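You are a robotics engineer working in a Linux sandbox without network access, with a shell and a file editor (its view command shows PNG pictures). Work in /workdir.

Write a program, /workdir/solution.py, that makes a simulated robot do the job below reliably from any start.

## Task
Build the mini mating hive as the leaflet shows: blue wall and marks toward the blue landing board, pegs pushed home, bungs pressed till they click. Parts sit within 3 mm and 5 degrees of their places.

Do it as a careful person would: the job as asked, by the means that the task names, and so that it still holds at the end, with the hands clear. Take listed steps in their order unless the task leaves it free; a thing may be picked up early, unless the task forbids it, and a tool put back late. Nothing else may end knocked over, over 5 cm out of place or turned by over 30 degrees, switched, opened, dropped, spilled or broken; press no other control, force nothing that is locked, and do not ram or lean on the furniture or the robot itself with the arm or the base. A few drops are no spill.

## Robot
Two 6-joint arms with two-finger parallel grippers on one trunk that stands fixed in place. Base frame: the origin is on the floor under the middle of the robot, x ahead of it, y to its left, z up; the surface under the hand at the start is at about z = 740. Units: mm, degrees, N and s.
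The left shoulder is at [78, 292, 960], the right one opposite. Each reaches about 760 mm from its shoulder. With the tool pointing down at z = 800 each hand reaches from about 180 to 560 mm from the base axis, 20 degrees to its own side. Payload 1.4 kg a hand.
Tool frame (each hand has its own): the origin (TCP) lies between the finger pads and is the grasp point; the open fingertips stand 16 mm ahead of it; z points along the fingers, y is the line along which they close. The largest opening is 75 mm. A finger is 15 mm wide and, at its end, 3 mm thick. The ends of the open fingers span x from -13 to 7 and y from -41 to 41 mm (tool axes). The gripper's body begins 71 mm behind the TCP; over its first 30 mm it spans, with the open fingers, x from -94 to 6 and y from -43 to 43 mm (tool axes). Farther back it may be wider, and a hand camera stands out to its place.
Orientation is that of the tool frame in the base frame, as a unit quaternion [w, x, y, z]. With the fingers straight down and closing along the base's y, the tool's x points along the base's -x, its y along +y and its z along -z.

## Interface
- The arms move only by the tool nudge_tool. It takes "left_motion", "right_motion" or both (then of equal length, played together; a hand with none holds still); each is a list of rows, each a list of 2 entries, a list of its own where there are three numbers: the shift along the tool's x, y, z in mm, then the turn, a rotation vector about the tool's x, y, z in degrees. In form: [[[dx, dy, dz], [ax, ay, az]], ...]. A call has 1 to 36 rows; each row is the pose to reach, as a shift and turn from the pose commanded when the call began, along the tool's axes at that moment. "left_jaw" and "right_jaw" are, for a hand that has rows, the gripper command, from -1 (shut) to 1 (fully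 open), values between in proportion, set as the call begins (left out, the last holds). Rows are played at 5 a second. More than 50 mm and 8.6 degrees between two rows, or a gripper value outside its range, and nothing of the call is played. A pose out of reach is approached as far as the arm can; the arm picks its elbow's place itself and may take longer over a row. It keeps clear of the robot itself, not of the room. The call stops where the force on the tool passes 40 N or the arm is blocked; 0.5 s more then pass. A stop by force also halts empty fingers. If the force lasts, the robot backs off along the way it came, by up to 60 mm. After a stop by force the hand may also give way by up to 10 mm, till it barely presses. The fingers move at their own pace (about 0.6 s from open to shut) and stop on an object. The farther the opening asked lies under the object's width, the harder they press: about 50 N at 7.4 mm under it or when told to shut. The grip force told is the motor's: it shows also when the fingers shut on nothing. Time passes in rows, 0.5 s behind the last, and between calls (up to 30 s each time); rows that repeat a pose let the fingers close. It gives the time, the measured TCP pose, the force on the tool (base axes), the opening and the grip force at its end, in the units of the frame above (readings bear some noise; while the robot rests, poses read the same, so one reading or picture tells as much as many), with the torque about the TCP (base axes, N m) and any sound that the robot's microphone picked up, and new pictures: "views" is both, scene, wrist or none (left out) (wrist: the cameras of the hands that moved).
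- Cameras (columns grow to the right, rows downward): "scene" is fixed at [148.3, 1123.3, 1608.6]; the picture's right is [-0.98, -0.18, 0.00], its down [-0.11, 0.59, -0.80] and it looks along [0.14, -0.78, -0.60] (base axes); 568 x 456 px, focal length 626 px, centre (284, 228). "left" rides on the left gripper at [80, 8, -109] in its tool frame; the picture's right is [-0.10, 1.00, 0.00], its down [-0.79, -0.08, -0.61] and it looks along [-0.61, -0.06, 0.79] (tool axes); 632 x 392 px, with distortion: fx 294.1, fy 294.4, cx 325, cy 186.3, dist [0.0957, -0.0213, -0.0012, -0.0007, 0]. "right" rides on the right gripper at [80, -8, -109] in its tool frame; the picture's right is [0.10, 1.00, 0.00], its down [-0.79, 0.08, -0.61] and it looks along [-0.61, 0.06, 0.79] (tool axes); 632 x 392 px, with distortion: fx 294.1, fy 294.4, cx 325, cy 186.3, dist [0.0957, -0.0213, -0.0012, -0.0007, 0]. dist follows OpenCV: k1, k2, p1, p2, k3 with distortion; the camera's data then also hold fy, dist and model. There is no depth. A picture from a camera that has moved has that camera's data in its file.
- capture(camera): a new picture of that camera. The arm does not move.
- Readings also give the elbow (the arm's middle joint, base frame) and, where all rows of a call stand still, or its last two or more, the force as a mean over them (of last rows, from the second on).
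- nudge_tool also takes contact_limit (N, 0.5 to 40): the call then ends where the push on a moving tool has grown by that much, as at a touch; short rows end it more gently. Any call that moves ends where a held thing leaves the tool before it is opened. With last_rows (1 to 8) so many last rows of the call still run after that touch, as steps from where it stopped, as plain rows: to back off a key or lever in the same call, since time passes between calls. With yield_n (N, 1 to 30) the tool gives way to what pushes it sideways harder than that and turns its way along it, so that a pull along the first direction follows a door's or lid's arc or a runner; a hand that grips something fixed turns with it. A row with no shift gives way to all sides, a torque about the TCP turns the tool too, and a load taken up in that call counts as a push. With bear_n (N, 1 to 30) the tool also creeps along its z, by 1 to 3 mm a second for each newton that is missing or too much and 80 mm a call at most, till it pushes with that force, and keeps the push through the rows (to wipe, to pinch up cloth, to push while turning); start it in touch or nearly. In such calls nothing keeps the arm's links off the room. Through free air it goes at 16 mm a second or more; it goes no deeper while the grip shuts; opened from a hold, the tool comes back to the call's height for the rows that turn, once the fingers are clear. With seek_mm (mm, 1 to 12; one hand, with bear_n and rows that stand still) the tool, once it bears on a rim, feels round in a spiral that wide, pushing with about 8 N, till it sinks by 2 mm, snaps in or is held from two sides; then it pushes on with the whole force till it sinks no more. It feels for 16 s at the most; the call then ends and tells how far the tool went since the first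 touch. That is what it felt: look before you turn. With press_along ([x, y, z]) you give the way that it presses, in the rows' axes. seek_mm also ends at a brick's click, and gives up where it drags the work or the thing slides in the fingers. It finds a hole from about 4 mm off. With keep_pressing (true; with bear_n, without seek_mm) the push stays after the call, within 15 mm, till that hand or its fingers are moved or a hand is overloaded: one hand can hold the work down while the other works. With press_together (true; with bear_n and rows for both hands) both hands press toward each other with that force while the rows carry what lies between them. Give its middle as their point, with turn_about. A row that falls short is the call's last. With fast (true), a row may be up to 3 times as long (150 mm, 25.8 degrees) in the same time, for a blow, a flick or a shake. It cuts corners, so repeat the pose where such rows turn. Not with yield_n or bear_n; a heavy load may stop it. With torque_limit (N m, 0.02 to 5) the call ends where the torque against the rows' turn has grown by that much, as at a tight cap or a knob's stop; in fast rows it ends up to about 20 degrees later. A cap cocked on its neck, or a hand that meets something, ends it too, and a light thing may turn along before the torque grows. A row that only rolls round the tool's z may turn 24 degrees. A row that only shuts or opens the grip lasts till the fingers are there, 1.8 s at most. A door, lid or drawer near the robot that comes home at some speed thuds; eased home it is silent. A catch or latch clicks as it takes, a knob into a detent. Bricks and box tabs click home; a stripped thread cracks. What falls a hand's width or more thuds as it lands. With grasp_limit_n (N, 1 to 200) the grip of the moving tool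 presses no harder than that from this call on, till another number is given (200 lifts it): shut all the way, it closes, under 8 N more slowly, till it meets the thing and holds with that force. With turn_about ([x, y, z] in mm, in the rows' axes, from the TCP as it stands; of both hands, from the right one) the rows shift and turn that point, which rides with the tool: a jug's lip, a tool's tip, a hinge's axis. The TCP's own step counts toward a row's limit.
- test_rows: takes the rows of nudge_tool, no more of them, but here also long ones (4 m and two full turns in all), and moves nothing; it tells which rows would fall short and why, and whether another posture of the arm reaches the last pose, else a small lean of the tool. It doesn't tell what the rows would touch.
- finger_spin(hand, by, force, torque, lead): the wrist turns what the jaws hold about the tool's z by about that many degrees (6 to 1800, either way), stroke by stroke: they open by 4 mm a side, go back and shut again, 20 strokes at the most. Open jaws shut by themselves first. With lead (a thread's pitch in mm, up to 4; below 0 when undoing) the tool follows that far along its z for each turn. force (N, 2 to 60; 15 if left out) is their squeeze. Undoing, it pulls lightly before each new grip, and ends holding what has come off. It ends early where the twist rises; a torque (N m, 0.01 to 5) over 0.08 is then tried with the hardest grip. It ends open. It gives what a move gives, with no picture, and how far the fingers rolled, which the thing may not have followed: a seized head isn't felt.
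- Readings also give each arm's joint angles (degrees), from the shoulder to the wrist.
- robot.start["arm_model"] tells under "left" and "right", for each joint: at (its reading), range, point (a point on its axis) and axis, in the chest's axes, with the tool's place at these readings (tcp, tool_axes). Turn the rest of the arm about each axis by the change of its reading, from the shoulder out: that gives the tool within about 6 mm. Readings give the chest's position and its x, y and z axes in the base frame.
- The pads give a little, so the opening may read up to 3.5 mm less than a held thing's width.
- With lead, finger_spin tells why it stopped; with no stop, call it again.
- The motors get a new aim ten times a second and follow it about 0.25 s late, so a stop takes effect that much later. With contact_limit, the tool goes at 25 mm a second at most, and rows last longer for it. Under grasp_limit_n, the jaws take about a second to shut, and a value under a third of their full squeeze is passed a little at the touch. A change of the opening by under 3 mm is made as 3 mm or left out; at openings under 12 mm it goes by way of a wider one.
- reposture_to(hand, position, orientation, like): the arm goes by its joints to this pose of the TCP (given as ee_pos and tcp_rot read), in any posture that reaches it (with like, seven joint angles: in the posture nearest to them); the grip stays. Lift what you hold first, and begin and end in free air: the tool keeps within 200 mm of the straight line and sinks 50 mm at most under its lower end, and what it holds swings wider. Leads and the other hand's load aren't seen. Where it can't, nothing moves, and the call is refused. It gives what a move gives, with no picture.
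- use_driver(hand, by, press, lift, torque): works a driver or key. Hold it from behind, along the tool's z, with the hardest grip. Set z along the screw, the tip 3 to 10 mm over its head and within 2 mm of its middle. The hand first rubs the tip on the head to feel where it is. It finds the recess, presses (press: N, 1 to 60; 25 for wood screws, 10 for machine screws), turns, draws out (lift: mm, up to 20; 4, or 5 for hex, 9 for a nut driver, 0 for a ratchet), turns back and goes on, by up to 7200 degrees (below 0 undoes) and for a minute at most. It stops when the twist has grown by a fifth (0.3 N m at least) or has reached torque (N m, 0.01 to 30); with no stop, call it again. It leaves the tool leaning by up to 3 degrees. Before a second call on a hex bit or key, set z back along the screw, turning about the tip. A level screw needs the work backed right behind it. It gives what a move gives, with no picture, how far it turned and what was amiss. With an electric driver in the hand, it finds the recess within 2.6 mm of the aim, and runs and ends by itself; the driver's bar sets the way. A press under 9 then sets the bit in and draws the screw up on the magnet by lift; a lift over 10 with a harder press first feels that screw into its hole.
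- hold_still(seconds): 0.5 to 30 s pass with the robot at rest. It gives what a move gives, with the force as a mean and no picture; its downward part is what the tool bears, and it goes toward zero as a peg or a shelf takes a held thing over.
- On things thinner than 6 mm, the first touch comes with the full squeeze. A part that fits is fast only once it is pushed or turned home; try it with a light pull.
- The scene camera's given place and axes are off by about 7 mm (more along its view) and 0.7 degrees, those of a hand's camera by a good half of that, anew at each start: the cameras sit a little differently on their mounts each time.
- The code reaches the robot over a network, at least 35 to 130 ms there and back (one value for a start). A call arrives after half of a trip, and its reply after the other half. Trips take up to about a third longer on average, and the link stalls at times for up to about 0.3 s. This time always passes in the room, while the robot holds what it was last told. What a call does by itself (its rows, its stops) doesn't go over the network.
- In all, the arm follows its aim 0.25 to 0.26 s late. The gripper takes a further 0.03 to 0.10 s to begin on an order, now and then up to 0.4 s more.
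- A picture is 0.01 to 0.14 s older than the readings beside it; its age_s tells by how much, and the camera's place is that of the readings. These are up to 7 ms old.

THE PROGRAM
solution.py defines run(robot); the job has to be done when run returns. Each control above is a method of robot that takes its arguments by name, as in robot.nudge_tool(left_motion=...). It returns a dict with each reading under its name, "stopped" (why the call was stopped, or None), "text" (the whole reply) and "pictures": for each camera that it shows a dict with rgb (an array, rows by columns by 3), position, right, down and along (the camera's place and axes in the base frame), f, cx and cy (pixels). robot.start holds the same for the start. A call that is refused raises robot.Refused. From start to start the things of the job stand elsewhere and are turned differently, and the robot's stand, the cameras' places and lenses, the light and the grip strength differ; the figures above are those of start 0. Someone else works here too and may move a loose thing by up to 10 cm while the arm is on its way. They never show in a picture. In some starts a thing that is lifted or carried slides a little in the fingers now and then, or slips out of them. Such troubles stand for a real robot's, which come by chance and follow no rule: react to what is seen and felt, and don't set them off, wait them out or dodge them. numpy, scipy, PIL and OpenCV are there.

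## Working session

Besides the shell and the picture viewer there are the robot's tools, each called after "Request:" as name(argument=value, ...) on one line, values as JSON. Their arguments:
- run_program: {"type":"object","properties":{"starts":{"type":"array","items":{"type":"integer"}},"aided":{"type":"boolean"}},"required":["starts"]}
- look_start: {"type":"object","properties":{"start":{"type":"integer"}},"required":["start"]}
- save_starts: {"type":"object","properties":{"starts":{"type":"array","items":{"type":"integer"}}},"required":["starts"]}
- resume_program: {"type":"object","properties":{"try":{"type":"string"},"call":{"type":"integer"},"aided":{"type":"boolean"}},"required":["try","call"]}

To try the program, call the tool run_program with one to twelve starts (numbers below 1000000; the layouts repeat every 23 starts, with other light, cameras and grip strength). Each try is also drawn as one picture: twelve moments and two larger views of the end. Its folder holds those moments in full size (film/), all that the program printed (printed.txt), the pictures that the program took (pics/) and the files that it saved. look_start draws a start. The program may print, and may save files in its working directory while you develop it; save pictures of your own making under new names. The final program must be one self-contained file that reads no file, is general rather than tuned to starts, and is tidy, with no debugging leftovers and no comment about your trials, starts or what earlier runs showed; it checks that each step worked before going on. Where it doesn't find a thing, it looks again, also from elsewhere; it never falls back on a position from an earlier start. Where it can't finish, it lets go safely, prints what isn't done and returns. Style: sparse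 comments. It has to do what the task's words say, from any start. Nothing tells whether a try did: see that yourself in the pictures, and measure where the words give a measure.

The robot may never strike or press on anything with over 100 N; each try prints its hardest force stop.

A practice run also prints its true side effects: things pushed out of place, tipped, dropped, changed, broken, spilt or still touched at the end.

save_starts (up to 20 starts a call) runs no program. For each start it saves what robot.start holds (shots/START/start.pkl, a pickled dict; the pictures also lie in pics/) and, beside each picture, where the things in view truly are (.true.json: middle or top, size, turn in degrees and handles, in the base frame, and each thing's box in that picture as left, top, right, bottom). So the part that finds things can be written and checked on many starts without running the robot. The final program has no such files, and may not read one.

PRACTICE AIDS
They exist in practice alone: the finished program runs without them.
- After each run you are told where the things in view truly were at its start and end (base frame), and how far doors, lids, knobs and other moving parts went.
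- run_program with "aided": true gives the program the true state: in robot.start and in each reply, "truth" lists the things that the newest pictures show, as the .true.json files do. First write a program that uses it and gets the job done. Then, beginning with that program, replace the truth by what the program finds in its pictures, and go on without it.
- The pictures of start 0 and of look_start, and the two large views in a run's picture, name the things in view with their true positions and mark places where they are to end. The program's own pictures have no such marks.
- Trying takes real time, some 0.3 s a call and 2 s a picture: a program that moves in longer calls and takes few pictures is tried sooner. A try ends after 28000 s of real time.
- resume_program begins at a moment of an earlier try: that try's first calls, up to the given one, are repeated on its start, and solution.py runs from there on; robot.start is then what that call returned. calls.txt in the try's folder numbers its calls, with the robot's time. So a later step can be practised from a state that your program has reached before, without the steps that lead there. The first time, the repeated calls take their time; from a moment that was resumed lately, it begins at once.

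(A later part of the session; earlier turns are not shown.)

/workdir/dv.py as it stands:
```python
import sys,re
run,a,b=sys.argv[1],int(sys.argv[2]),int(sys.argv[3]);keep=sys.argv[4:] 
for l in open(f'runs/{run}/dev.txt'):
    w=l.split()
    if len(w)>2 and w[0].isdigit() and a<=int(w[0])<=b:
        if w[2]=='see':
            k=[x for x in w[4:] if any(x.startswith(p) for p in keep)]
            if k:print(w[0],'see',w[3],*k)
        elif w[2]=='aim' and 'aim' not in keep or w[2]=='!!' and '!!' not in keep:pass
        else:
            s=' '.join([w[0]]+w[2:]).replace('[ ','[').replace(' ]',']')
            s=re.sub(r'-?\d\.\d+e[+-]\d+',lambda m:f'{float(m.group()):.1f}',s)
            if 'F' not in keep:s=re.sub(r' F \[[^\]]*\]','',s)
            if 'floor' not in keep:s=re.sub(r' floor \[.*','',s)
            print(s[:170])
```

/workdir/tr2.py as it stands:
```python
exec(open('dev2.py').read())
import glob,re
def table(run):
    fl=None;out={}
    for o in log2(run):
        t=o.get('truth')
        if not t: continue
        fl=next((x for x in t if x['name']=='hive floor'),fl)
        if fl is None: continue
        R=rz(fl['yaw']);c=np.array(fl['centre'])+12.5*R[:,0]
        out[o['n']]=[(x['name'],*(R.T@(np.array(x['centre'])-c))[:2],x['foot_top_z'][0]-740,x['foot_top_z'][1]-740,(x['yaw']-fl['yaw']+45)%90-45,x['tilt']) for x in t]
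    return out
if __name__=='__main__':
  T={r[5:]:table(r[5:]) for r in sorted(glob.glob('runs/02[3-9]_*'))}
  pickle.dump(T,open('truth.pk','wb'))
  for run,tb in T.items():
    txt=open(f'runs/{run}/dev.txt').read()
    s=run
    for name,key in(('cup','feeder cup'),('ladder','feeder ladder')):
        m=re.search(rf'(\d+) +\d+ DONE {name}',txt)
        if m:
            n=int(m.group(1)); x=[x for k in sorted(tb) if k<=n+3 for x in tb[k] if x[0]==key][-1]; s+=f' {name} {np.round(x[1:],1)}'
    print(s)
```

```bash
cd /workdir && cp -r src src_bak14 && python3 sm.py 026 && python3 tr2.py 2>&1 | tail -30; ls
```

```text
026_start24 1570s ASIDE bun42:L30/0,0 T46(mis) find bun55:L30/0,0>lay scr72:L1/0,0+ lon99:L1/0,0+ lon129:L1/0,0+ blu156:L1/0,0+x2 gre180:L1/0,0+x2 par203:L1/0,0+x2 px2 T235(partition is stuck)+x2 cup256:R8/0,0+x2- lad308:R3/0,0+x2 fra334:R9/0,0>pass+x2 p fra374:R10/0,0>pass+x2 fra409:R4/0,0+x2 fra439:R2/0,0+x2 yel463:L3/0,0+ whi484:R4/0,0+ cov505:L2/0,0+ lid533:L0/0,0 T537(mis) find lid545:L1/0,0-x2 peg592:L9/0,0>lay peg608:L1/0,0+ pinch19.8 peg646:R9/0,0>lay peg661:L2/0,0+ pinch19.6 bun701:R9/0,0>pass+ px3 !None p bun736:R8/0,0>pass+ px3 !None p
026_start26 1696s ASIDE peg42:L10/0,0>lay ASIDE bun57:R22/0,0>lay ASIDE whi85:L14/0,0>lay ASIDE yel102:R12/0,0>lay scr118:L1/0,0-+ lon177:L1/0,0+ lon218:L1/0,0+ blu247:L1/0,0+x2 gre272:L1/0,0+x2 par300:L1/0,0+x2 cup326:R6/0,0+x3 lad378:R2/0,0+x2 fra403:R3/0,0+x2 fra433:R2/0,0+x2 fra463:R2/0,0+x2 fra487:R1/0,0+x2 yel511:R4/0,0+ whi534:L5/0,0+ cov557:L2/0,0+ lid585:L0/0,0+ peg615:L2/0,0+ pinch19.7 peg659:L9/0,0>lay peg675:L2/0,0+ pinch19.7 bun714:L3/0,0+ px3 !None p bun740:R11/0,0 T749(mis) find bun757:R10/0,0>pass- px3 !None p
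026_start29 1574s ASIDE peg42:L10/0,0>lay ASIDE find bun66:L29/0,0>lay ASIDE find bun92:R13/0,0>lay scr109:L1/0,0+ lon143:L2/0,0+ lon173:L8/-8,0+ blu203:L1/0,0+x2 gre229:L1/0,0+x2 par254:L1/0,0+x2 cup278:R7/0,0+x3 find lad332:R2/0,0+x2 fra369:R3/0,0+x2 fra406:R3/0,0+x2 fra430:R2/0,0+x2 fra458:R2/0,0+x2 yel488:R8/0,0>pass+ whi518:R2/0,0+ cov541:L2/0,0- lid573:L0/0,0- peg608:R16/-14,0>pass+ pinch19.7 peg656:L2/0,0+ pinch19.6 bun695:R8/0,0>pass+ px3 !None p bun730:R2/0,0+ px3 !None p
026_start30 1568s ASIDE bun42:L9/0,0>lay scr58:L1/0,0+ lon93:L15/14,0+ lon117:L13/-20,0+ blu151:L1/0,0 T153(mis) find blu161:L1/0,0+x2 gre188:L4/0,0+x2 par214:L2/0,0+- cup238:R7/0,0+x2-+ find lad310:R2/0,0+x2 fra341:R3/0,0+x2 fra364:R2/0,0+x2 fra388:R2/0,0+x2 fra415:R4/0,0+x2 yel443:L4/0,0+ whi464:R3/0,0+ cov486:L2/0,0- lid515:L2/0,0- px2 peg553:L2/0,0+ pinch19.6 peg588:R11/0,0>lay peg603:R2/0,0+ pinch19.6 bun648:R9/0,0 T650(mis) find bun658:R9/0,0>lay bun674:L3/0,0+ px3 !None p bun700:L12/0,0>lay bun715:R5/0,0+ px3 !None p
026_start31 1756s ASIDE bun42:L18/-14,0>lay ASIDE bun59:L32/0,0 T63(mis) find bun72:L34/0,0>lay T89(mis) find scr97:L1/0,0+ lon125:L16/-8,0>pass+ lon174:L12/-20,0+ blu199:L1/0,0+x2 gre227:L2/0,0>passx2+x2 par277:L2/0,0+x2 cup306:R9/0,0 T310(mis) find cup318:R9/0,0>pass+x3 findx2 lad380:R2/0,0+x2 fra408:R5/0,0+x2 p fra433:R4/0,0>pass+x2 fra471:R3/0,0+x2 fra496:R2/0,0+x2 yel524:L4/0,0+ find whi555:R2/0,0+ cov578:L2/0,0- px2 lid610:L1/0,0- peg637:L4/0,0+ pinch19.8 peg682:R2/0,0+ pinch19.6 bun722:L22/0,0>passx2- px3 !None p bun775:L5/0,0+ px3 !None p
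026_start34 1461s ASIDE bun42:L9/0,0>lay scr58:R1/0,0- lon92:L11/14,0+ lon123:L9/-14,0+ blu155:L1/0,0+x2 gre180:L10/0,0>pass+x2 par216:L1/0,0+x2 cup243:R3/0,0+x3 lad284:R2/0,0+x2 fra315:R3/0,0+x2 fra344:R2/0,0+x2 fra370:R2/0,0+x2 fra394:R10/8,0+x2 yel426:L3/0,0+ dev1.6/0.3 whi447:L9/0,0>pass+ cov481:L2/0,0- lid511:L1/0,0- peg541:L4/0,0+ pinch19.8 peg581:R2/0,0+ pinch19.5 bun621:L8/14,0+ px7 T645(bung does not click)- px3 !None p bun673:L5/0,0+ px3 !None p
026_start35 1619s ASIDE whi42:L15/0,0>lay ASIDE yel57:R22/0,0>lay scr73:L1/0,0+ lon104:L17/-8,0>pass+ lon145:L10/-14,0- blu180:L1/0,0+x2 gre202:L9/0,0>pass+x2 par240:L2/0,0 T244(mis) find par252:L2/0,0+x2 cup279:R3/0,0+x2- lad322:L16/0,0>pass+x2 fra360:R9/0,0>pass+x2 px2 fra399:R6/0,0+x2 p fra425:R14/8,0+x2 fra450:R15/8,0+x2 yel479:R8/0,0>pass+ whi510:L6/0,0+ cov533:L2/0,0- lid564:L1/0,0-+ peg608:R12/0,0>pass+ pinch19.8 peg656:R4/0,0+ pinch19.6 bun695:L2/0,0+ px3 !None p bun721:R5/0,0 T723(mis) find bun731:R5/0,0+ px3 !None p
026_start38 2300s ASIDE whi42:R24/0,0>lay scr57:L1/0,0+ lon90:L22/-20,0 !stopped T104( is now the measured one) find lon115:L23/-20,0>pass+ lon159:L16/-26,0+ px2 blu191:L1/0,0 T193(mis) find blu201:L1/0,0+x2 gre223:L11/-8,0+x2 par247:L12/8,0+x2 cup271:R11/0,0>lay cup289:L3/0,0+x2- lad329:R3/0,0+x2 fra356:R8/0,0>pass+x2 p fra393:R12/0,0>pass+x2 px2 fra433:R17/8,0+x2 p fra469:R17/8,0>pass+x2 yel509:R9/0,0>pass+ whi540:L8/0,0>pass+ cov577:R9/0,0 T579(mis) findx2 cov595:R9/0,0 T611(mis) findx2 cov700:R9/0,0 T704(mis) find T746(cover was not found) findx2 cov835:R10/0,0>lay cov852:L2/0,0- lid881:L1/0,0- px2 T914(lid is stuck)- px2 T942(lid is stuck)>lay
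026_start39 1477s ASIDE peg42:L10/0,0>lay ASIDE bun57:R13/0,0>lay ASIDE whi76:R13/0,0>lay scr92:L1/0,0+ lon120:L10/14,0+ lon146:L9/-14,0+ blu178:L1/0,0+x2 gre203:L9/0,0>pass+x2 par237:L1/0,0+x2 cup265:R3/0,0+-+ lad309:R10/14,0+x2 fra344:R9/0,0>pass+x2 px2 fra390:R5/0,0-x2 p fra422:R3/0,0+x2 fra449:R5/0,0+x2 yel484:R12/0,0>pass+ whi516:R2/0,0+ cov536:L2/0,0+ lid565:L1/0,0+ peg593:L2/0,0+ pinch19.5 peg629:R2/0,0+ pinch19.5 bun671:L2/0,0+ px3 !None p bun698:L5/0,0+ px3 !None p
026_start40 1686s ASIDE bun42:L30/0,0>lay ASIDE bun61:L9/0,0>lay ASIDE whi77:R37/14,-14>pass>lay T105(mis) find scr113:L1/0,0+ lon143:R11/0,0>pass+ lon178:L12/0,0>pass+ blu217:L1/0,0+x2 gre242:L9/0,0 T244(mis) find gre252:L9/0,0>pass+x2 par292:L2/0,0+x2 find cup328:R11/0,0>lay cup345:R2/0,0+x2- lad384:R2/0,0+x2 fra412:R3/0,0+x2 fra440:R2/0,0+x2 fra466:R2/0,0+x2 fra496:R10/8,0+x2 find yel534:L2/0,0+ whi556:L16/14,0>pass+ cov589:L2/0,0+ px2 lid619:L1/0,0- peg649:R9/0,0>pass+ pinch19.7 peg699:R2/0,0+ pinch19.6 bun740:L5/0,0+ px3 !None p bun766:L12/0,0>lay bun782:R5/0,0+ px3 !None p
026_start42 1562s ASIDE peg42:L9/0,0>lay ASIDE bun57:R24/0,0>lay ASIDE bun74:R22/0,0>lay scr89:L3/0,0+ lon121:L1/0,0+ lon147:L2/0,0+ blu174:L1/0,0+x2 gre200:L10/0,0>pass T209(ree way for the left arm)>pass T212(ree way for the left arm)>passx2+x2 par260:L1/0,0-+ cup288:R10/0,0>pass+x2- lad336:R3/0,0+x2 fra365:L2/0,0+x2 fra392:L2/0,0+x2 fra419:L2/0,0+x2 fra450:L2/0,0+x2 yel476:L18/0,0>passx2+ whi521:R4/0,0+ cov547:L2/0,0+ px2 lid580:L0/0,0 T582(mis) find lid590:L0/0,0- peg624:L10/8,0+ pinch19.8 peg661:L1/0,0+ pinch19.8 bun700:L4/0,0+ px3 !None p bun725:R5/0,0+ px3 !None p
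026_start45 1462s ASIDE bun42:R22/-14,-14>lay ASIDE bun58:L8/0,0>lay scr73:L6/8,0+ lon103:L1/0,0+ lon144:L1/0,0+ blu182:L1/0,0+x2 gre206:L1/0,0+x2 par232:L1/0,0+x2 cup256:R2/0,0+x3 lad295:R7/8,0+x2 fra328:R2/0,0+x2 fra353:R2/0,0+x2 fra383:R1/0,0+x2 fra414:R1/0,0+x2 yel441:R24/0,0>pass T450(ee way for the right arm)>passx2+ whi491:R3/0,0+ cov512:L2/0,0- lid541:L0/0,0+ peg565:L12/0,0>lay peg582:L2/0,0+ pinch19.7 peg620:R8/0,0>pass+ pinch19.5 bun667:R5/0,0- px3 !None p bun695:L2/0,0+ px3 !None p
024_start18 cup [ 77.5  -0.1  10.  107.    0.    0. ] ladder [ 77.5  -0.1  14.  113.    0.    0. ]
024_start19 ladder [ 78.5  -1.   10.  109.    0.    0. ]
024_start20 cup [ 78.5   1.   10.  107.    0.    0. ] ladder [ 78.5  -2.   14.  113.    1.    0. ]
024_start21 cup [ 77.5   0.6  10.  107.    0.    0. ] ladder [ 76.5   2.6  14.  113.    0.    0. ]
024_start22 cup [ 78.5  -0.2  10.  107.   -1.    0. ] ladder [ 76.6   1.9  14.  113.    0.    0. ]
024_start9 cup [ 78.5   0.2  10.  107.    0.    0. ] ladder [ 78.5   0.2  14.  113.    1.    0. ]
025_start11 cup [ 79.5  -0.   10.  107.    0.    0. ] ladder [ 79.5  -2.   14.  113.    0.    0. ]
025_start13 cup [ 78.5  -0.   10.  107.    0.    0. ] ladder [ 77.5   2.   14.  113.    0.    0. ]
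025_start14 cup [ 78.5  -0.6  10.  107.    1.    0. ] ladder [ 77.5  -1.6  14.  113.    0.    0. ]
025_start15
025_start16 cup [ 77.5  -0.   10.  107.    0.    0. ] ladder [ 78.5   1.   14.  113.    0.    0. ]
025_start17 cup [ 78.5  -0.   10.  107.    1.    0. ] ladder [ 78.5  -0.   14.  113.    0.    0. ]
025_start19 cup [ 78.5  -0.   10.  107.    0.    0. ] ladder [ 79.5   1.   14.  113.    0.    0. ]
025_start20 cup [ 79.5   1.   10.  107.    0.    0. ] ladder [ 78.5   2.   14.  113.    0.    0. ]
025_start22 cup [ 77.5   1.4  10.  107.    0.    0. ] ladder [ 78.5   0.4  14.  113.    1.    0. ]
025_start4 cup [ 77.5  -1.4  10.  107.    0.    0. ] ladder [ 76.6  -2.4  14.  113.    0.    0. ]
025_start5 cup [ 78.5   1.6  10.  107.    0.    0. ] ladder [ 77.5   0.6  14.  113.    1.    0. ]
025_start7 cup [ 79.    0.4  10.  107.    0.    0. ] ladder [ 79.2   1.4  14.  113.    0.    0. ]
026_start24 cup [ 77.9   0.5  10.  107.    0.    0. ] ladder [ 76.8   1.3  14.  113.    0.    0. ]
026_start26 cup [ 77.5  -0.   10.  107.    0.    0. ] ladder [ 77.5   1.   14.  113.    0.    0. ]
026_start29 cup [ 79.5  -1.   10.  107.    0.    0. ] ladder [ 78.5  -1.   14.  113.    0.    0. ]
026_start30 cup [ 78.1   0.5  10.  107.    1.    0. ] ladder [ 78.3   2.5  14.  113.    1.    0. ]
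026_start31 cup [ 78.8   1.   10.  107.    0.    0. ] ladder [ 76.5   3.8  14.  113.    0.    0. ]
026_start34 cup [ 78.5  -1.   10.  107.    0.    0. ] ladder [ 78.5  -1.   14.  113.    1.    0. ]
026_start35 cup [ 77.9   0.5  10.  107.    0.    0. ] ladder [ 78.1  -0.5  14.  113.    1.    0. ]
026_start38 cup [ 77.5  -1.   10.  107.    0.    0. ] ladder [ 78.5  -0.   14.  113.    0.    0. ]
026_start39 cup [ 78.5  -0.   10.  107.   -1.    0. ] ladder [ 79.5   3.   14.  113.    0.    0. ]
026_start40 cup [ 78.5  -1.   10.  107.    0.    0. ] ladder [ 78.5   1.   14.  113.    0.    0. ]
026_start42 cup [ 79.5  -0.6  10.  107.    0.    0. ] ladder [ 78.5   1.4  14.  113.    0.    0. ]
026_start45 cup [ 79.5  -0.2  10.  107.   -1.    0. ] ladder [ 79.5  -0.2  14.  113.   -1.    0. ]
A.pkl
__pycache__
an1.py
an2.py
an3.py
an4.py
an5.py
an6.py
an7.py
an8.py
best.py
bg.py
cal.pkl
cat.py
cmp2.py
cpl.py
dbg1.py
dbg2.py
det.py
det2.py
dev.py
dev2.py
dev3.py
dry.py
dv.py
dyn.py
dyn2.py
e1.py
e2.py
e3.py
ed.py
en.py
f1.py
f2.py
f3.py
fr.py
fr2.py
fr3.py
fr4.py
g1.py
g2.py
g3.py
g4.py
g5.py
g6.py
g7.py
jl.py
k0.py
lg.py
m1.py
m10.py
m2.py
m3.py
m4.py
m5.py
m6.py
m7.py
m8.py
m9.py
mk.sh
mont.py
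mp.py
old
ov.py
pics
pnp.pkl
pv.py
q.py
q1.py
q2.py
rep.py
runs
sb.pk
sb.py
sb2.py
sb3.py
sc.py
sf.py
sh.py
sh2.py
shots
sm.py
small.py
solution.py
src
src_bak10
src_bak11
src_bak12
src_bak13
src_bak14
start0
sv.py
tr.py
tr2.py
tr3.py
truth.pk
up.py
v
x1.py
x2.py
```

```bash
cd /workdir && python3 dv.py 026_start38 570 960 2>&1 | cut -c1-220 | head -150
```

```text
570 in hand [-32.6 0.7 94.9 110.4 110.2 29.1]
570 wall 59.8 [-1.3 2.2 59.6] [0.6 1.3 -0.1]
572 in hand [-32.4 0.7 94.9 110.4 110.3 29.]
572 ENTER white slide ok 37.9 [-1.5 0.3 37.8] [-0.1 1.4 -0.1]
573 lowered 0.5 [-0.9 0. 0.5] [0.1 0.1 -0.]
577 deviation [0.3 0.2] [0.3 0.1 -0.2 -0. -0.1 -0.2] 0.0
577 DONE white slide
577 CHECKPOINT 14 cpu 169 rss 284
577 pick cover right pass 9.3 lean 0,0 w 28.0 [74. 30. 22. 127. 127. -0.]
579 TROUBLE Mislaid('the cover is not where it was thought to be')
579 find cover
587 search frame rack 0.06 True [526. -95. 740.] [0. 0. -87.]
587 search cover 0.49 True [354. -260. 740.] [0. 0. 90.]
587 moved by [0.4 0.3]
587 find cover
595 search frame rack 0.04 True [526. -95. 740.] [0. 0. -87.]
595 search cover 0.45 True [355. -260. 741.] [0. 0. 90.]
595 moved by [0.9 0.3]
595 pick cover right pass 9.2 lean 0,0 w 28.0 [74. 32. 22. 127. 127. -0.]
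601 surprise 894 [4. 1.6 -5.7 0.2] [0 1 1 1 0 1]
601 at grasp [-0.3 0.2 -26.4 -0.1 0.2 -0.1] 37.5
605 surprise 866 [4.2 1.4 -5.3] [0 1 1 1 0 0]
605 at grasp [-1.1 0.8 -26.5 -0. -0.2 0.] 37.5
609 surprise 902 [4.1 1.5 -5.7] [0 1 1 1 0 0]
609 at grasp [-0.6 0.7 -26.8 -0. 0. 0.3] 37.5
611 TROUBLE Mislaid('the cover is not where it was thought to be')
611 find cover
620 search frame rack 0.05 True [527. -95. 740.] [0. 0. -87.]
620 search cover 0.42 True [355. -260. 740.] [-0. 0. 90.]
654 search frame rack 0.03 False [527. -95. 740.] [0. 0. -87.]
654 search cover 0.46 False [355. -260. 740.] [-0. 0. 90.]
654 moved by [0.4 0.1]
654 find cover
662 search frame rack 0.02 True [526. -95. 740.] [0. 0. -87.]
662 search cover 0.44 True [355. -260. 741.] [0. 0. 90.]
700 search frame rack 0.26 False [550. 373. 740.] [0. 0. 10.]
700 search cover 0.46 False [354. -260. 740.] [0. 0. 90.]
700 moved by [0.6 0.2]
700 pick cover right pass 9.2 lean 0,0 w 28.0 [72. 30. 22. 180. 0. 0.]
704 TROUBLE Mislaid('the cover is not where it was thought to be')
704 find cover
712 search frame rack 0.04 True [527. -95. 740.] [0. 0. -87.]
712 search cover 0.42 True [355. -260. 740.] [0. 0. 90.]
746 search wall rack 0.7 False [626. 435. 740.] [0. 0. 100.]
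746 moved by [13.3 179.1]
746 search frame rack 0.02 False [527. -95. 740.] [0. 0. -87.]
746 search cover 0.43 False [355. -260. 740.] [-0. 0. 90.]
746 TROUBLE Trouble('the cover was not found')
746 find cover
755 search frame rack 0.03 True [527. -95. 740.] [0. 0. -87.]
755 search cover 0.41 True [354. -260. 741.] [0. 0. 90.]
791 search frame rack 0.02 False [527. -95. 740.] [0. 0. -87.]
791 search cover 0.46 False [354. -260. 740.] [-0. 0. 90.]
791 moved by [0.4 0.1]
791 find cover
799 search frame rack 0.03 True [527. -95. 740.] [0. 0. -87.]
799 search cover 0.42 True [355. -260. 740.] [-0. 0. 90.]
835 search frame rack 0.02 False [527. -95. 740.] [0. 0. -87.]
835 search cover 0.45 False [355. -260. 740.] [-0. -0. 90.]
835 moved by [0.2 0.2]
835 pick cover right lay 9.9 lean 0,0 w 28.0 [-56. 0. 27. 180. 0. 0.]
840 at grasp [-0.9 1.1 -1. -0.1 -0.1 -0.2] 50.0
841 at grasp [0.5 1. -0.4 -0.2 -0.1 -0.] 50.0
842 width 27.1 28.0 53.7
844 in hand [53.5 0.5 31. 179.5 0.3 4.]
845 move cover right lay 8.2
846 q right [18. 33. 108. 42. 93. -32.]
847 in hand [50.4 1.4 39.3 178.7 1.9 18.8]
848 lowered 0.9 [-1.7 1.3 0.3] [0.1 0.3 -0.2]
852 pick cover left seat 2.0 lean 0,0 w 28.0 [-58. -7. 25. -101. 101. 42.]
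858 at grasp [0.3 -0.6 0.6 -0.2 0. 0.1] 37.5
859 width 27.2 28.0 53.8
861 in hand [11.8 -58.2 22.4 100.9 -101.1 -42.]
861 move cover left seat 0.1
862 q left [20. 16. 111. 12. 106. 14.]
864 in hand [11.8 -58.2 22.4 101.1 -101.2 -41.9]
866 in hand [11.8 -58.2 22.5 101.1 -101.2 -41.9]
866 line 27.7 [-2. -1.3 26.3] [-0.7 -0.3 -0.]
869 in hand [11.8 -58.2 22.4 101.1 -101.2 -41.9]
869 line 27.2 [-1.7 -0.5 25.8] [0.2 -0.6 -0.]
870 land 24.8 [-1.8 -1.3 23.7] [-0.1 -0.5 -0.1]
871 sweep [1. 0.] 0.6 25.9 [-0.4 -1.7 24.1] [-0.2 -0.8 -0.4]
872 sweep [1. 0.] 0.6 27.6 [2. -2.7 24.6] [-0.4 -1.3 -0.9]
873 pushed 1.5 24.2 [1.9 1.9 21.8] [0.6 -0.8 0.4]
874 pushed -1.5 23.9 [1.3 2. 21.6] [0.7 -0.8 0.4]
875 pushed -3 24.1 [1.3 1.9 21.6] [0.6 -0.9 0.4]
875 ENTER cover 23 try 0 no 24.1 [1.3 1.9 21.6] [0.6 -0.9 0.4]
876 PECK cover [0. 0.] ok 16.4 [0.4 -0.7 16.] [-0.1 0.1 0.]
877 lowered 0.2 [0.1 0.1 0.] [0.1 -0. -0.2]
881 deviation [0.5 0.2] [-0.1 0.5 -0. 0. -0. -0.2] 0.0
881 DONE cover
881 CHECKPOINT 15 cpu 445 rss 308
881 pick lid left seat 0.7 lean 0,0 w 15.0 [4. 0. 25. 178. 0. 23.]
886 at grasp [0.5 0.6 -0.4 0.1 -0.2 -0.1] 37.0
887 width 15.5 15.0 54.2
889 in hand [-11.3 0. 23.5 -178.2 -0.2 -23.3]
889 move lid left seat 0.1
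890 q left [14. 44. 63. 73. 77. 103.]
892 in hand [-11.3 0.0 23.5 -178.3 -0.1 -23.3]
894 in hand [-11.3 0.0 23.5 -178.3 -0.1 -23.2]
894 line 26.8 [-2.4 0.1 25.5] [-0.1 -0.6 -0.2]
898 in hand [-11.3 0.0 23.5 -178.3 -0.1 -23.3]
898 line 27.5 [-1.9 0.9 25.7] [0.2 -0.7 0.2]
899 land 22.5 [-2.1 0.2 20.7] [-0.5 -0.6 0.2]
900 sweep [1. 0.] 0.6 23.0 [-1.5 0.2 20.7] [-0.5 -0.8 0.2]
901 sweep [1. 0.] 1.1 23.5 [-1. 0.4 21.] [-0.5 -0.9 0.1]
902 sweep [1. 0.] 1.6 24.2 [-0.5 0.4 21.2] [-0.5 -1.1 0.2]
903 sweep [1. 0.] 2.1 26.3 [1.3 0.4 22.1] [-0.5 -1.6 0.1]
904 sweep [1. 0.] 2.1 28.8 [3. 0.6 23.2] [-0.5 -2.3 0.1]
905 pushed 1.5 21.9 [2.6 0.5 18.7] [-0.1 -1.4 0.1]
906 pushed -1.5 21.8 [2.5 0.4 18.8] [-0.1 -1.4 0.1]
907 pushed -3 21.8 [2.3 0.2 18.4] [-0.1 -1.5 0.1]
907 ENTER lid 20 try 0 no 21.8 [2.3 0.2 18.4] [-0.1 -1.5 0.1]
908 PECK lid [0. 0.] no 19.2 [1.1 0.2 19.] [0.1 -0. 0.1]
909 PECK lid [-0.4 0.4] no 19.5 [0.8 0.4 18.9] [0.3 0.1 -0.2]
910 PECK lid [0.1 -0.8] ok 18.2 [0.7 -1. 17.9] [0.1 0.1 0.1]
911 lowered 14.7 [1.9 -0.6 12.2] [0.3 -1. 0.1]
912 lowered 13.2 [2.5 -0.5 10.7] [0.4 -0.9 -0.1]
913 pressed 4 12.4 [4.1 -0.3 9.] [0.3 -1.4 -0.2]
914 pressed 8 5.7 [3.8 -1.3 2.6] [-0.3 -1.2 -0.2]
914 TROUBLE Trouble('the lid is stuck')
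921 search lid 0.89 True [497. 117. 896.] [1. 1. -90.]
921 slipped by [0.7 2.7]
921 move lid left seat 0.1
922 q left [13. 44. 63. 72. 74. 101.]
924 in hand [-12.2 0.2 23.1 -177.3 0.2 -27.4]
926 in hand [-12.2 0.1 22.9 -177.3 0.1 -27.5]
926 line 28.8 [-2.2 0.4 27.4] [-0. -0.6 0.1]
927 land 22.8 [-2.5 -0.5 20.8] [-0.8 -0.4 0.2]
928 sweep [1. 0.] 0.6 23.0 [-2.3 -0.6 20.8] [-0.9 -0.5 0.2]
929 sweep [1. 0.] 1.1 23.4 [-1.9 -0.4 21.] [-0.9 -0.6 0.2]
930 sweep [1. 0.] 1.6 24.3 [-1.2 -0.4 21.4] [-0.8 -0.8 0.1]
931 sweep [1. 0.] 2.1 26.0 [1.5 -0.5 20.9] [-1.1 -1.7 0.1]
932 sweep [1. 0.] 2.1 26.2 [1.3 -0.2 21.] [-1. -1.8 0.1]
933 pushed 1.5 22.0 [1.4 0.4 19.7] [-0.1 -1. 0.1]
934 pushed -1.5 21.8 [2.3 0.7 18.6] [0.3 -1.3 -0.4]
935 pushed -3 21.7 [1.2 1.2 18.6] [0.2 -1.3 -0.2]
935 ENTER lid 20 try 0 no 21.7 [1.2 1.2 18.6] [0.2 -1.3 -0.2]
936 PECK lid [0. 0.] no 21.4 [1.6 0.3 20.2] [0.1 -0.5 0.1]
937 PECK lid [-0.4 0.4] no 19.4 [0.4 0.8 18.9] [0.3 -0.1 0.]
938 PECK lid [0.1 -0.8] ok 17.6 [0.2 -1.3 17.3] [0.1 -0.1 0.]
939 lowered 12.5 [0.8 -0.9 11.1] [0.5 -0.4 0.]
940 lowered 12.0 [3.4 -0.3 8.9] [0.4 -1.2 -0.1]
941 pressed 4 12.2 [4. -0.6 8.6] [0.4 -1.4 -0.2]
942 pressed 8 5.0 [2.3 -0.5 2.3] [-0.1 -1.2 -0.1]
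942 TROUBLE Trouble('the lid is stuck')
944 move lid left lay 7.8
945 q left [-32. 30. 120. 35. 76. 83.]
946 in hand [-12.9 -0.0 22.5 -176.4 0.1 -31.4]
947 lowered 0.5 [-1.5 -1.1 0.3] [-0.1 -0. -0.2]
```

```bash
cd /workdir && wc -l src/[a-m]_*.py && cat src/i_site.py
```

```text
   172 src/a_geom.py
   138 src/b_shape.py
   107 src/c_param.py
   143 src/c_parts.py
   162 src/d_view.py
   248 src/e_world.py
   304 src/f_find.py
   235 src/g_space.py
   209 src/h_hand.py
   255 src/i_site.py
   237 src/j_route.py
   215 src/k_fit.py
   336 src/l_job.py
    15 src/m_main.py
  2776 total

# ---------------------------------------------------------------- the table: moving over it and looking at it

def facing(yaw=0, pitch=0, roll=0):
    """A tool orientation: straight down, then raised by pitch toward the heading yaw and rolled about its own axis."""
    return rz(yaw) @ ry(-pitch) @ DOWN @ rz(roll)


# x, y, heading and pitch of the left hand; the right hand takes the mirror images
OVERVIEW = np.array([(380, 120, 0, 0), (460, 120, 90, 0), (260, -60, 30, 0), (370, -30, -25, 18), (260, 240, 30, 0), (260, 360, -30, 0),
                     (420, 480, -60, 0), (460, 480, -90, 0), (460, 360, -60, 0), (500, 240, -120, 0)])
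LOOKOUTS = np.array([pose(R=facing(yaw, pitch, roll)) @ backed(distance) for yaw in range(-150, 151, 25) for distance in (85, 130, 185, 250)
                     for pitch, roll in [(0, 0), *itertools.product((25, 50, 70), (-45, 0, 45))]])
PARKED = np.array([-57., 10, 82, 72, 90, 0])


class Site:
    def __init__(self, robot):
        self.robot, self.world = robot, World()
        self.hands = [Hand(self.world, name, robot) for name in ("left", "right")]
        self.room, self.leaflet, self.floor, self.wall_rack, self.frame_rack, self.small_rack = (Body(self.world, *entry, loose=False) for entry in (
            ("room", room_shape(rect(-800, 2400, -2400, 2400))), ("leaflet", leaflet_shape()), ("floor", floor_shape()),
            ("wall rack", rack_shape(85, 12.5, WALL_PITCH, 5, (38, 52, 4, 10, 43))), ("frame rack", rack_shape(60, 19, FRAME_PITCH, 4, (40, 52, 9, 15, 34))),
            ("small rack", small_rack_shape())))
        self.parts = [Body(self.world, name, shape) for name, shape, count in (
            ("blue wall", end_wall_shape(BLUE), 1), ("green wall", end_wall_shape(GREEN), 1), ("partition", partition_shape(), 1),
            ("long wall", long_wall_shape(), 2), ("frame", frame_shape(), 4), ("lid", lid_shape(), 1), ("cover", cover_shape(), 1),
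            ("cup", cup_shape(), 1), ("ladder", ladder_shape(), 1), ("screen", screen_shape(), 1), ("yellow slide", slide_shape(YELLOW), 1),
            ("white slide", slide_shape(WHITE), 1), ("bung", bung_shape(), 2), ("peg", peg_shape(), 2)) for _ in range(count)]
        self.small_parts = self.named("yellow slide", "white slide", "bung", "peg")
        self.bases = [self.floor, self.wall_rack, self.frame_rack, self.small_rack]
        self.fitted, self.certainty, self.outline, self.samples, self.racked = self.bases + self.parts, {self.floor: 1}, None, {}, {}
        self.room.reset(np.eye(4), np.zeros(6))

    def named(self, *names):
        return [part for part in self.parts if part.name in names]

    def other(self, hand):
        return self.hands[hand is self.hands[0]]

    def obstacles(self, *without):
        return joined([placed(b.T, b.shape.blocks) for b in self.world.bodies if b.known and b not in without and b.parent not in self.hands])

    def travel(self, hand, T, opening=None, corridor=()):
        """Takes a hand to a pose. An empty other hand makes way if it blocks the path, or the corridor to be used next."""
        other, goal = self.other(hand), hand.angles_for(T)
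        if not np.isfinite(goal).all():
            raise NoWay("a pose is out of reach")
        widest = max(hand.opening, opening or 0)
        crowded = clearance(hand.boxes(np.array([goal, *corridor]), widest), other.boxes(other.q)).min() < 20
        for make_way in (crowded, True):
            if make_way and not other.load:
                self.park(other)
            if self.move(hand, goal, opening):
                return
        raise NoWay(f"no free way for the {hand.name} arm")

    def move(self, hand, goal, opening=None):
        other, widest = self.other(hand), max(hand.opening, opening or 0)
        obstacles = joined([self.obstacles(), other.boxes(other.q)])
        path = find_path(hand.side, hand.q, goal, lambda q: arm_room(hand, q, widest, obstacles, load=hand.load))
        if path is not None:
            hand.follow(path, opening)
        return path is not None and norm((hand.q - goal) * MM_PER_DEGREE) < 60

    def park(self, hand):
        if abs(hand.q - PARKED).max() > 4 and not self.move(hand, PARKED):
            raise NoWay(f"the {hand.name} arm cannot make way")

    def photograph(self, *hands):
        reply = self.robot.nudge_tool(views="wrist", **{hand.name + "_motion": [[[0, 0, 0], [0, 0, 0]]] for hand in hands})
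        hands[0].take_in(reply)
        return [View(reply["pictures"][hand.name], hand, [h.posture for h in self.hands]) for hand in hands]

    def study(self, views):
        """Refines all that is known. Gives for each body the share of edges found on it and on what it holds, NaN if it did not show."""
        found, shown = collections.Counter(), collections.Counter()
        for view in views:
            self.world.recall(view)
            for body, (share, count) in self.world.observe(view.arm, view, self.fitted).items():
                for whole in (body, body.parent):
                    found[whole] += share * count
                    shown[whole] += count
        self.world.recall()
        say("   see", "".join(v.arm.name[0] for v in views), " ".join(f"{short(b)}:{found[b] / shown[b] * 100:.0f}/{shown[b]}" for b in self.fitted if shown[b] >= 8))  #dev
        return {body: found[body] / shown[body] if shown[body] >= (12 if body.loose else 50) else np.nan for body in self.fitted}

    def look(self, hands, *suspects, doubt=DOUBTFUL):
        """A suspect that fits the new pictures badly may have moved, and is tried again with more freedom."""
        views = self.photograph(*hands)
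        shares = self.study(views)
        for body in suspects:
            if shares[body] < max(doubt, body.least):
                before, last = self.world.snapshot(), body.T
                body.shake(5)
                again = self.study(views)
                if again[body] > max(shares[body] + .08, body.least + min(gap(last, body.T)[0], 12) / 40 * (body.least <= LIKELY)):
                    say("   shifted", body.name, untwist(inv(before[0][1][self.world.bodies.index(body)]) @ body.local).round(1))  #dev
                    shares = again
                else:
                    self.world.restore(before)
        return shares

    def lookout(self, hands, scenery, seen_from, avoid=(), nearest=0, backdrop=0):
        """The hand and its pose that show most of the first of these (shape, pose), and of so many more, from a new side, keeping off some boxes."""
        centre, best = apply(scenery[0][1], scenery[0][0].centre), (0, None, None)
        obstacles, Ts = joined([self.obstacles(), *avoid]), pose(centre) @ LOOKOUTS[norm(LOOKOUTS[:, :3, 3], axis=1) > nearest]
        for hand in hands:
            q, eyes, view = hand.angles_for(Ts), Ts @ hand.mount(), self.samples[hand]
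            toward = eyes[:, :3, 3] - centre
            distance = norm(toward, axis=1)
            novelty = cdist(toward / distance[:, None], [unit(point - centre) for point in seen_from] + [-UP]).min(1).clip(0, 1)
            merit = np.nan_to_num(novelty / (2 + strain(q)) / (900 + norm((q - hand.q) * MM_PER_DEGREE, axis=1)))
            usable = np.flatnonzero(merit)
            usable = usable[clearance(hand.boxes(q[usable]), obstacles) > 25]
            for k in usable[np.argsort(-(merit / distance * rng.uniform(.6, 1, len(merit)))[usable])[:12]]:
                eye = inv(eyes[k])
                items = [(shape, eye @ T) for n, (shape, T) in enumerate(scenery + [(hand.shape, Ts[k])]) if n <= backdrop or view.may_show(shape, eye @ T)]
                shown, *behind = [len(edges) + 1 for edges in view.edges(items, range(backdrop + 1), eye[:3, 2], 6.)]
                best = max(best, (merit[k] / (1 / shown + 1 / (sum(behind) or np.inf)), hand, Ts[k]), key=lambda entry: entry[0])
        return best[1:]

    def scenery(self, *without):
        return [(b.shape, b.T) for b in self.world.bodies if b.known and b not in without]

    def look_round(self, body, *distances):
        """Pictures from several sides of where something was last known to be, from at least these distances."""
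        views, holders = [], [hand for hand in self.hands if hand.load]
        places = [hand.camera()[:3, 3] for hand in holders]
        for nearest in distances:
            hand, T = self.lookout([h for h in self.hands if not h.load], [(body.shape, body.T)] + self.scenery(body) + [(h.shape, h.T) for h in holders],
                                   places, [h.boxes(h.q) for h in holders], nearest)
            if hand:
                places.append((T @ hand.mount())[:3, 3])
                with contextlib.suppress(NoWay):
                    self.travel(hand, T)
                    views += self.photograph(hand)
        return views

    def look_over(self, scatter=0):
        """Pictures of the whole table; with scatter, from new places."""
        views = []
        for hand in [h for h in self.hands if not h.load]:
            for x, y, yaw, pitch in OVERVIEW + scatter * rng.uniform(-1, 1, OVERVIEW.shape) * [1, 1, 1, 0]:
                T = pose([x, y * hand.side, 965], facing(yaw * hand.side, pitch))
                q = hand.angles_for(T[None])
                if (q < Q_MAX).all() and clearance(hand.boxes(q), self.obstacles())[0] > 15:
                    with contextlib.suppress(NoWay):
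                        self.park(self.other(hand))
                        self.travel(hand, T)
                        views += self.photograph(hand)
        return views

    def calibrate(self, view):
        """Ties a hand's camera to the floor of the hive, if the view shows it."""
        world, floor, before = self.world, self.floor, self.world.snapshot()
        found = Finder(world, [view], [floor]).search([(floor.shape, np.eye(4))], np.array([150, -300, 755.]), (800, 500, 755),
                                                      ON_TABLE @ pose(R=rz(-90)), 8., turn=60)
        for _, T in distinct(found, floor.shape, 3):
            if not floor.known:
                floor.reset(T, LYING * [99, 99, 0, 0, 0, 30])
            world.constrain(adjoint(inv(floor.T)) @ (floor.jacobian() - view.arm.jacobian(True)), untwist(inv(floor.T) @ T), [7, 7, 40, 9, 9, 3])
            if world.observe(view.arm, view, [floor]).get(floor, [0])[0] > .7:
                return True
            world.restore(before)
        return False

    def search(self, body, views, rests=(), around=None, **hints):
        """Looks for a body in these views, all over the table or around a point."""
        built = any(part.parent is self.floor for part in self.parts)
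        low = np.r_[np.maximum(self.outline.min(0) - 30, (100, -650)), TABLE_Z + 1]
        high = np.r_[np.minimum(self.outline.max(0), (860, 720)), TABLE_Z + (175 if built or body.shape.radius > 70 else 105)]
        if around is not None:
            low[:2], high[:2] = around[:2] - 115 - body.shape.radius, around[:2] + 115 + body.shape.radius
            high[2] = max(high[2], around[2] + body.shape.radius)
        self.certainty[body] = locate(self.world, body, views, low, high, rests, **hints)
        body.least = max(LIKELY, self.certainty[body] - .23 if body.loose else 0)
        self.world.recall()
        say("  search", body.name, round(self.certainty[body], 2), around is not None, body.T[:3, 3].round(), rotvec(body.T[:3, :3]).round())  #dev
        return self.certainty[body] > LIKELY

    def survey(self):
        for hand in self.hands:
            self.samples[hand] = View(self.robot.start["pictures"][hand.name])
            self.world.find_fingers(hand, self.samples[hand])
        views = []
        for scatter in (0, 25, 40):
            views += self.look_over(scatter)
            if all(any(self.calibrate(view) for view in self.floor_views(views) if view.arm is hand) for hand in self.hands) and self.find_racks(views):
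                return self.take_stock(views)
        raise Trouble("the floor of the hive and the racks were not all found")

    def floor_views(self, views):
        return best_views(self.world, self.floor.T[:3, 3] if self.floor.known else [440, 80, TABLE_Z], views)

    def find_racks(self, views):
        self.study(self.floor_views(views)[:8])
        self.outline = Finder(self.world, views).table_outline()
        self.room.shape = room_shape(self.outline)
        return all(self.search(rack, views, [ON_TABLE], contents=[(part, pose([0, pitch * k, 10])) for k, part in enumerate(self.named(*names))])
                   for rack, pitch, names in ((self.wall_rack, WALL_PITCH, ("blue wall", "green wall", "partition", "long wall")), (self.frame_rack, FRAME_PITCH, ("frame",))))

    def take_stock(self, views):
        world, self.racked = self.world, {part: (part.parent, part.local) for part in self.parts if part.parent}
        for part in self.named("lid", "cover"):
            self.search(part, views, [ON_TABLE])
        self.study(views)
        found = Finder(world, views).search([(self.leaflet.shape, np.eye(4))], np.array([self.floor.T[0, 3] + 60, -650, 725]), np.array([1000, 720, 830]),
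                                            ON_TABLE @ pose(R=rz(-90) @ rx(-33)), 8., turn=25)
        world.restore(winner(trials(world, [(self.leaflet, np.eye(4))], distinct(found, self.leaflet.shape, 4), views, LYING * 3)).state)
        for body in self.named("cup", "ladder", "screen") + [self.small_rack]:
            self.search(body, views, [ON_TABLE])
        for slide, y in zip(self.named("yellow slide", "white slide"), (-20, 26)):
            self.search(slide, views, [rest for rest, _ in slide.shape.rests[:4]], likely=[self.small_rack.T @ pose([0, y, 10], rz(a)) for a in HALF_TURN])
        for part in self.named("bung", "peg"):
            self.search(part, views)
        for part in self.parts:
            if self.certainty.setdefault(part, 1) < .55:
                self.search(part, views, [ON_TABLE] if part.shape.radius > 55 else [], likely=[part.T])
        self.study(views)

    def find(self, body):
        """Looks for something again: close to where it was, then all over the table."""
        say(" find", body.name)  #dev
        for thing in (body, *self.racked.get(body, ())[:1]):
            thing.shake(3)
        views = self.look_round(body, 180, 180, 0, 0)
        for everywhere in (False, True):
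            if everywhere:
                views += self.look_over(25)
            shares = self.study(views)
            for base in self.bases:
                if base is not body and shares[base] < base.least - .1:
                    self.relocate(base, views, everywhere)
            if self.relocate(body, views, everywhere):
                return
        raise Trouble(f"the {body.name} was not found")

    def relocate(self, body, views, everywhere):
        """Finds a body with all that it holds. One that has not moved after all shows faintly, and is trusted on fewer edges."""
        last, parent, before = body.T, body.parent, self.world.snapshot()
        rests = [pose(last[2, 3] * UP, last[:3, :3])] + [rest for rest, _ in body.shape.rests[:3]] if body.loose else [ON_TABLE]
        rack, slot = self.racked.get(body, (None, None))
        in_rack = [rack.T @ pose([x, 0, 0]) @ slot for x in (0, -6, 6) if rack]
        if not self.search(body, views, rests, None if everywhere else apply(last, body.shape.centre), likely=[last] + in_rack,
                           contents=[(part, part.local) for part in self.parts if part.parent is body]):
            self.world.restore(before)
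            return False
        say("  moved by", np.round(difference(body.shape, last, body.T), 1))  #dev
        if max(difference(body.shape, last, body.T)) < 3:
            body.attach(parent)
            body.least = FAINT
        if any(max(difference(body.shape, T, body.T)) < 6 for T in in_rack):
            body.attach(rack)
        return True
```

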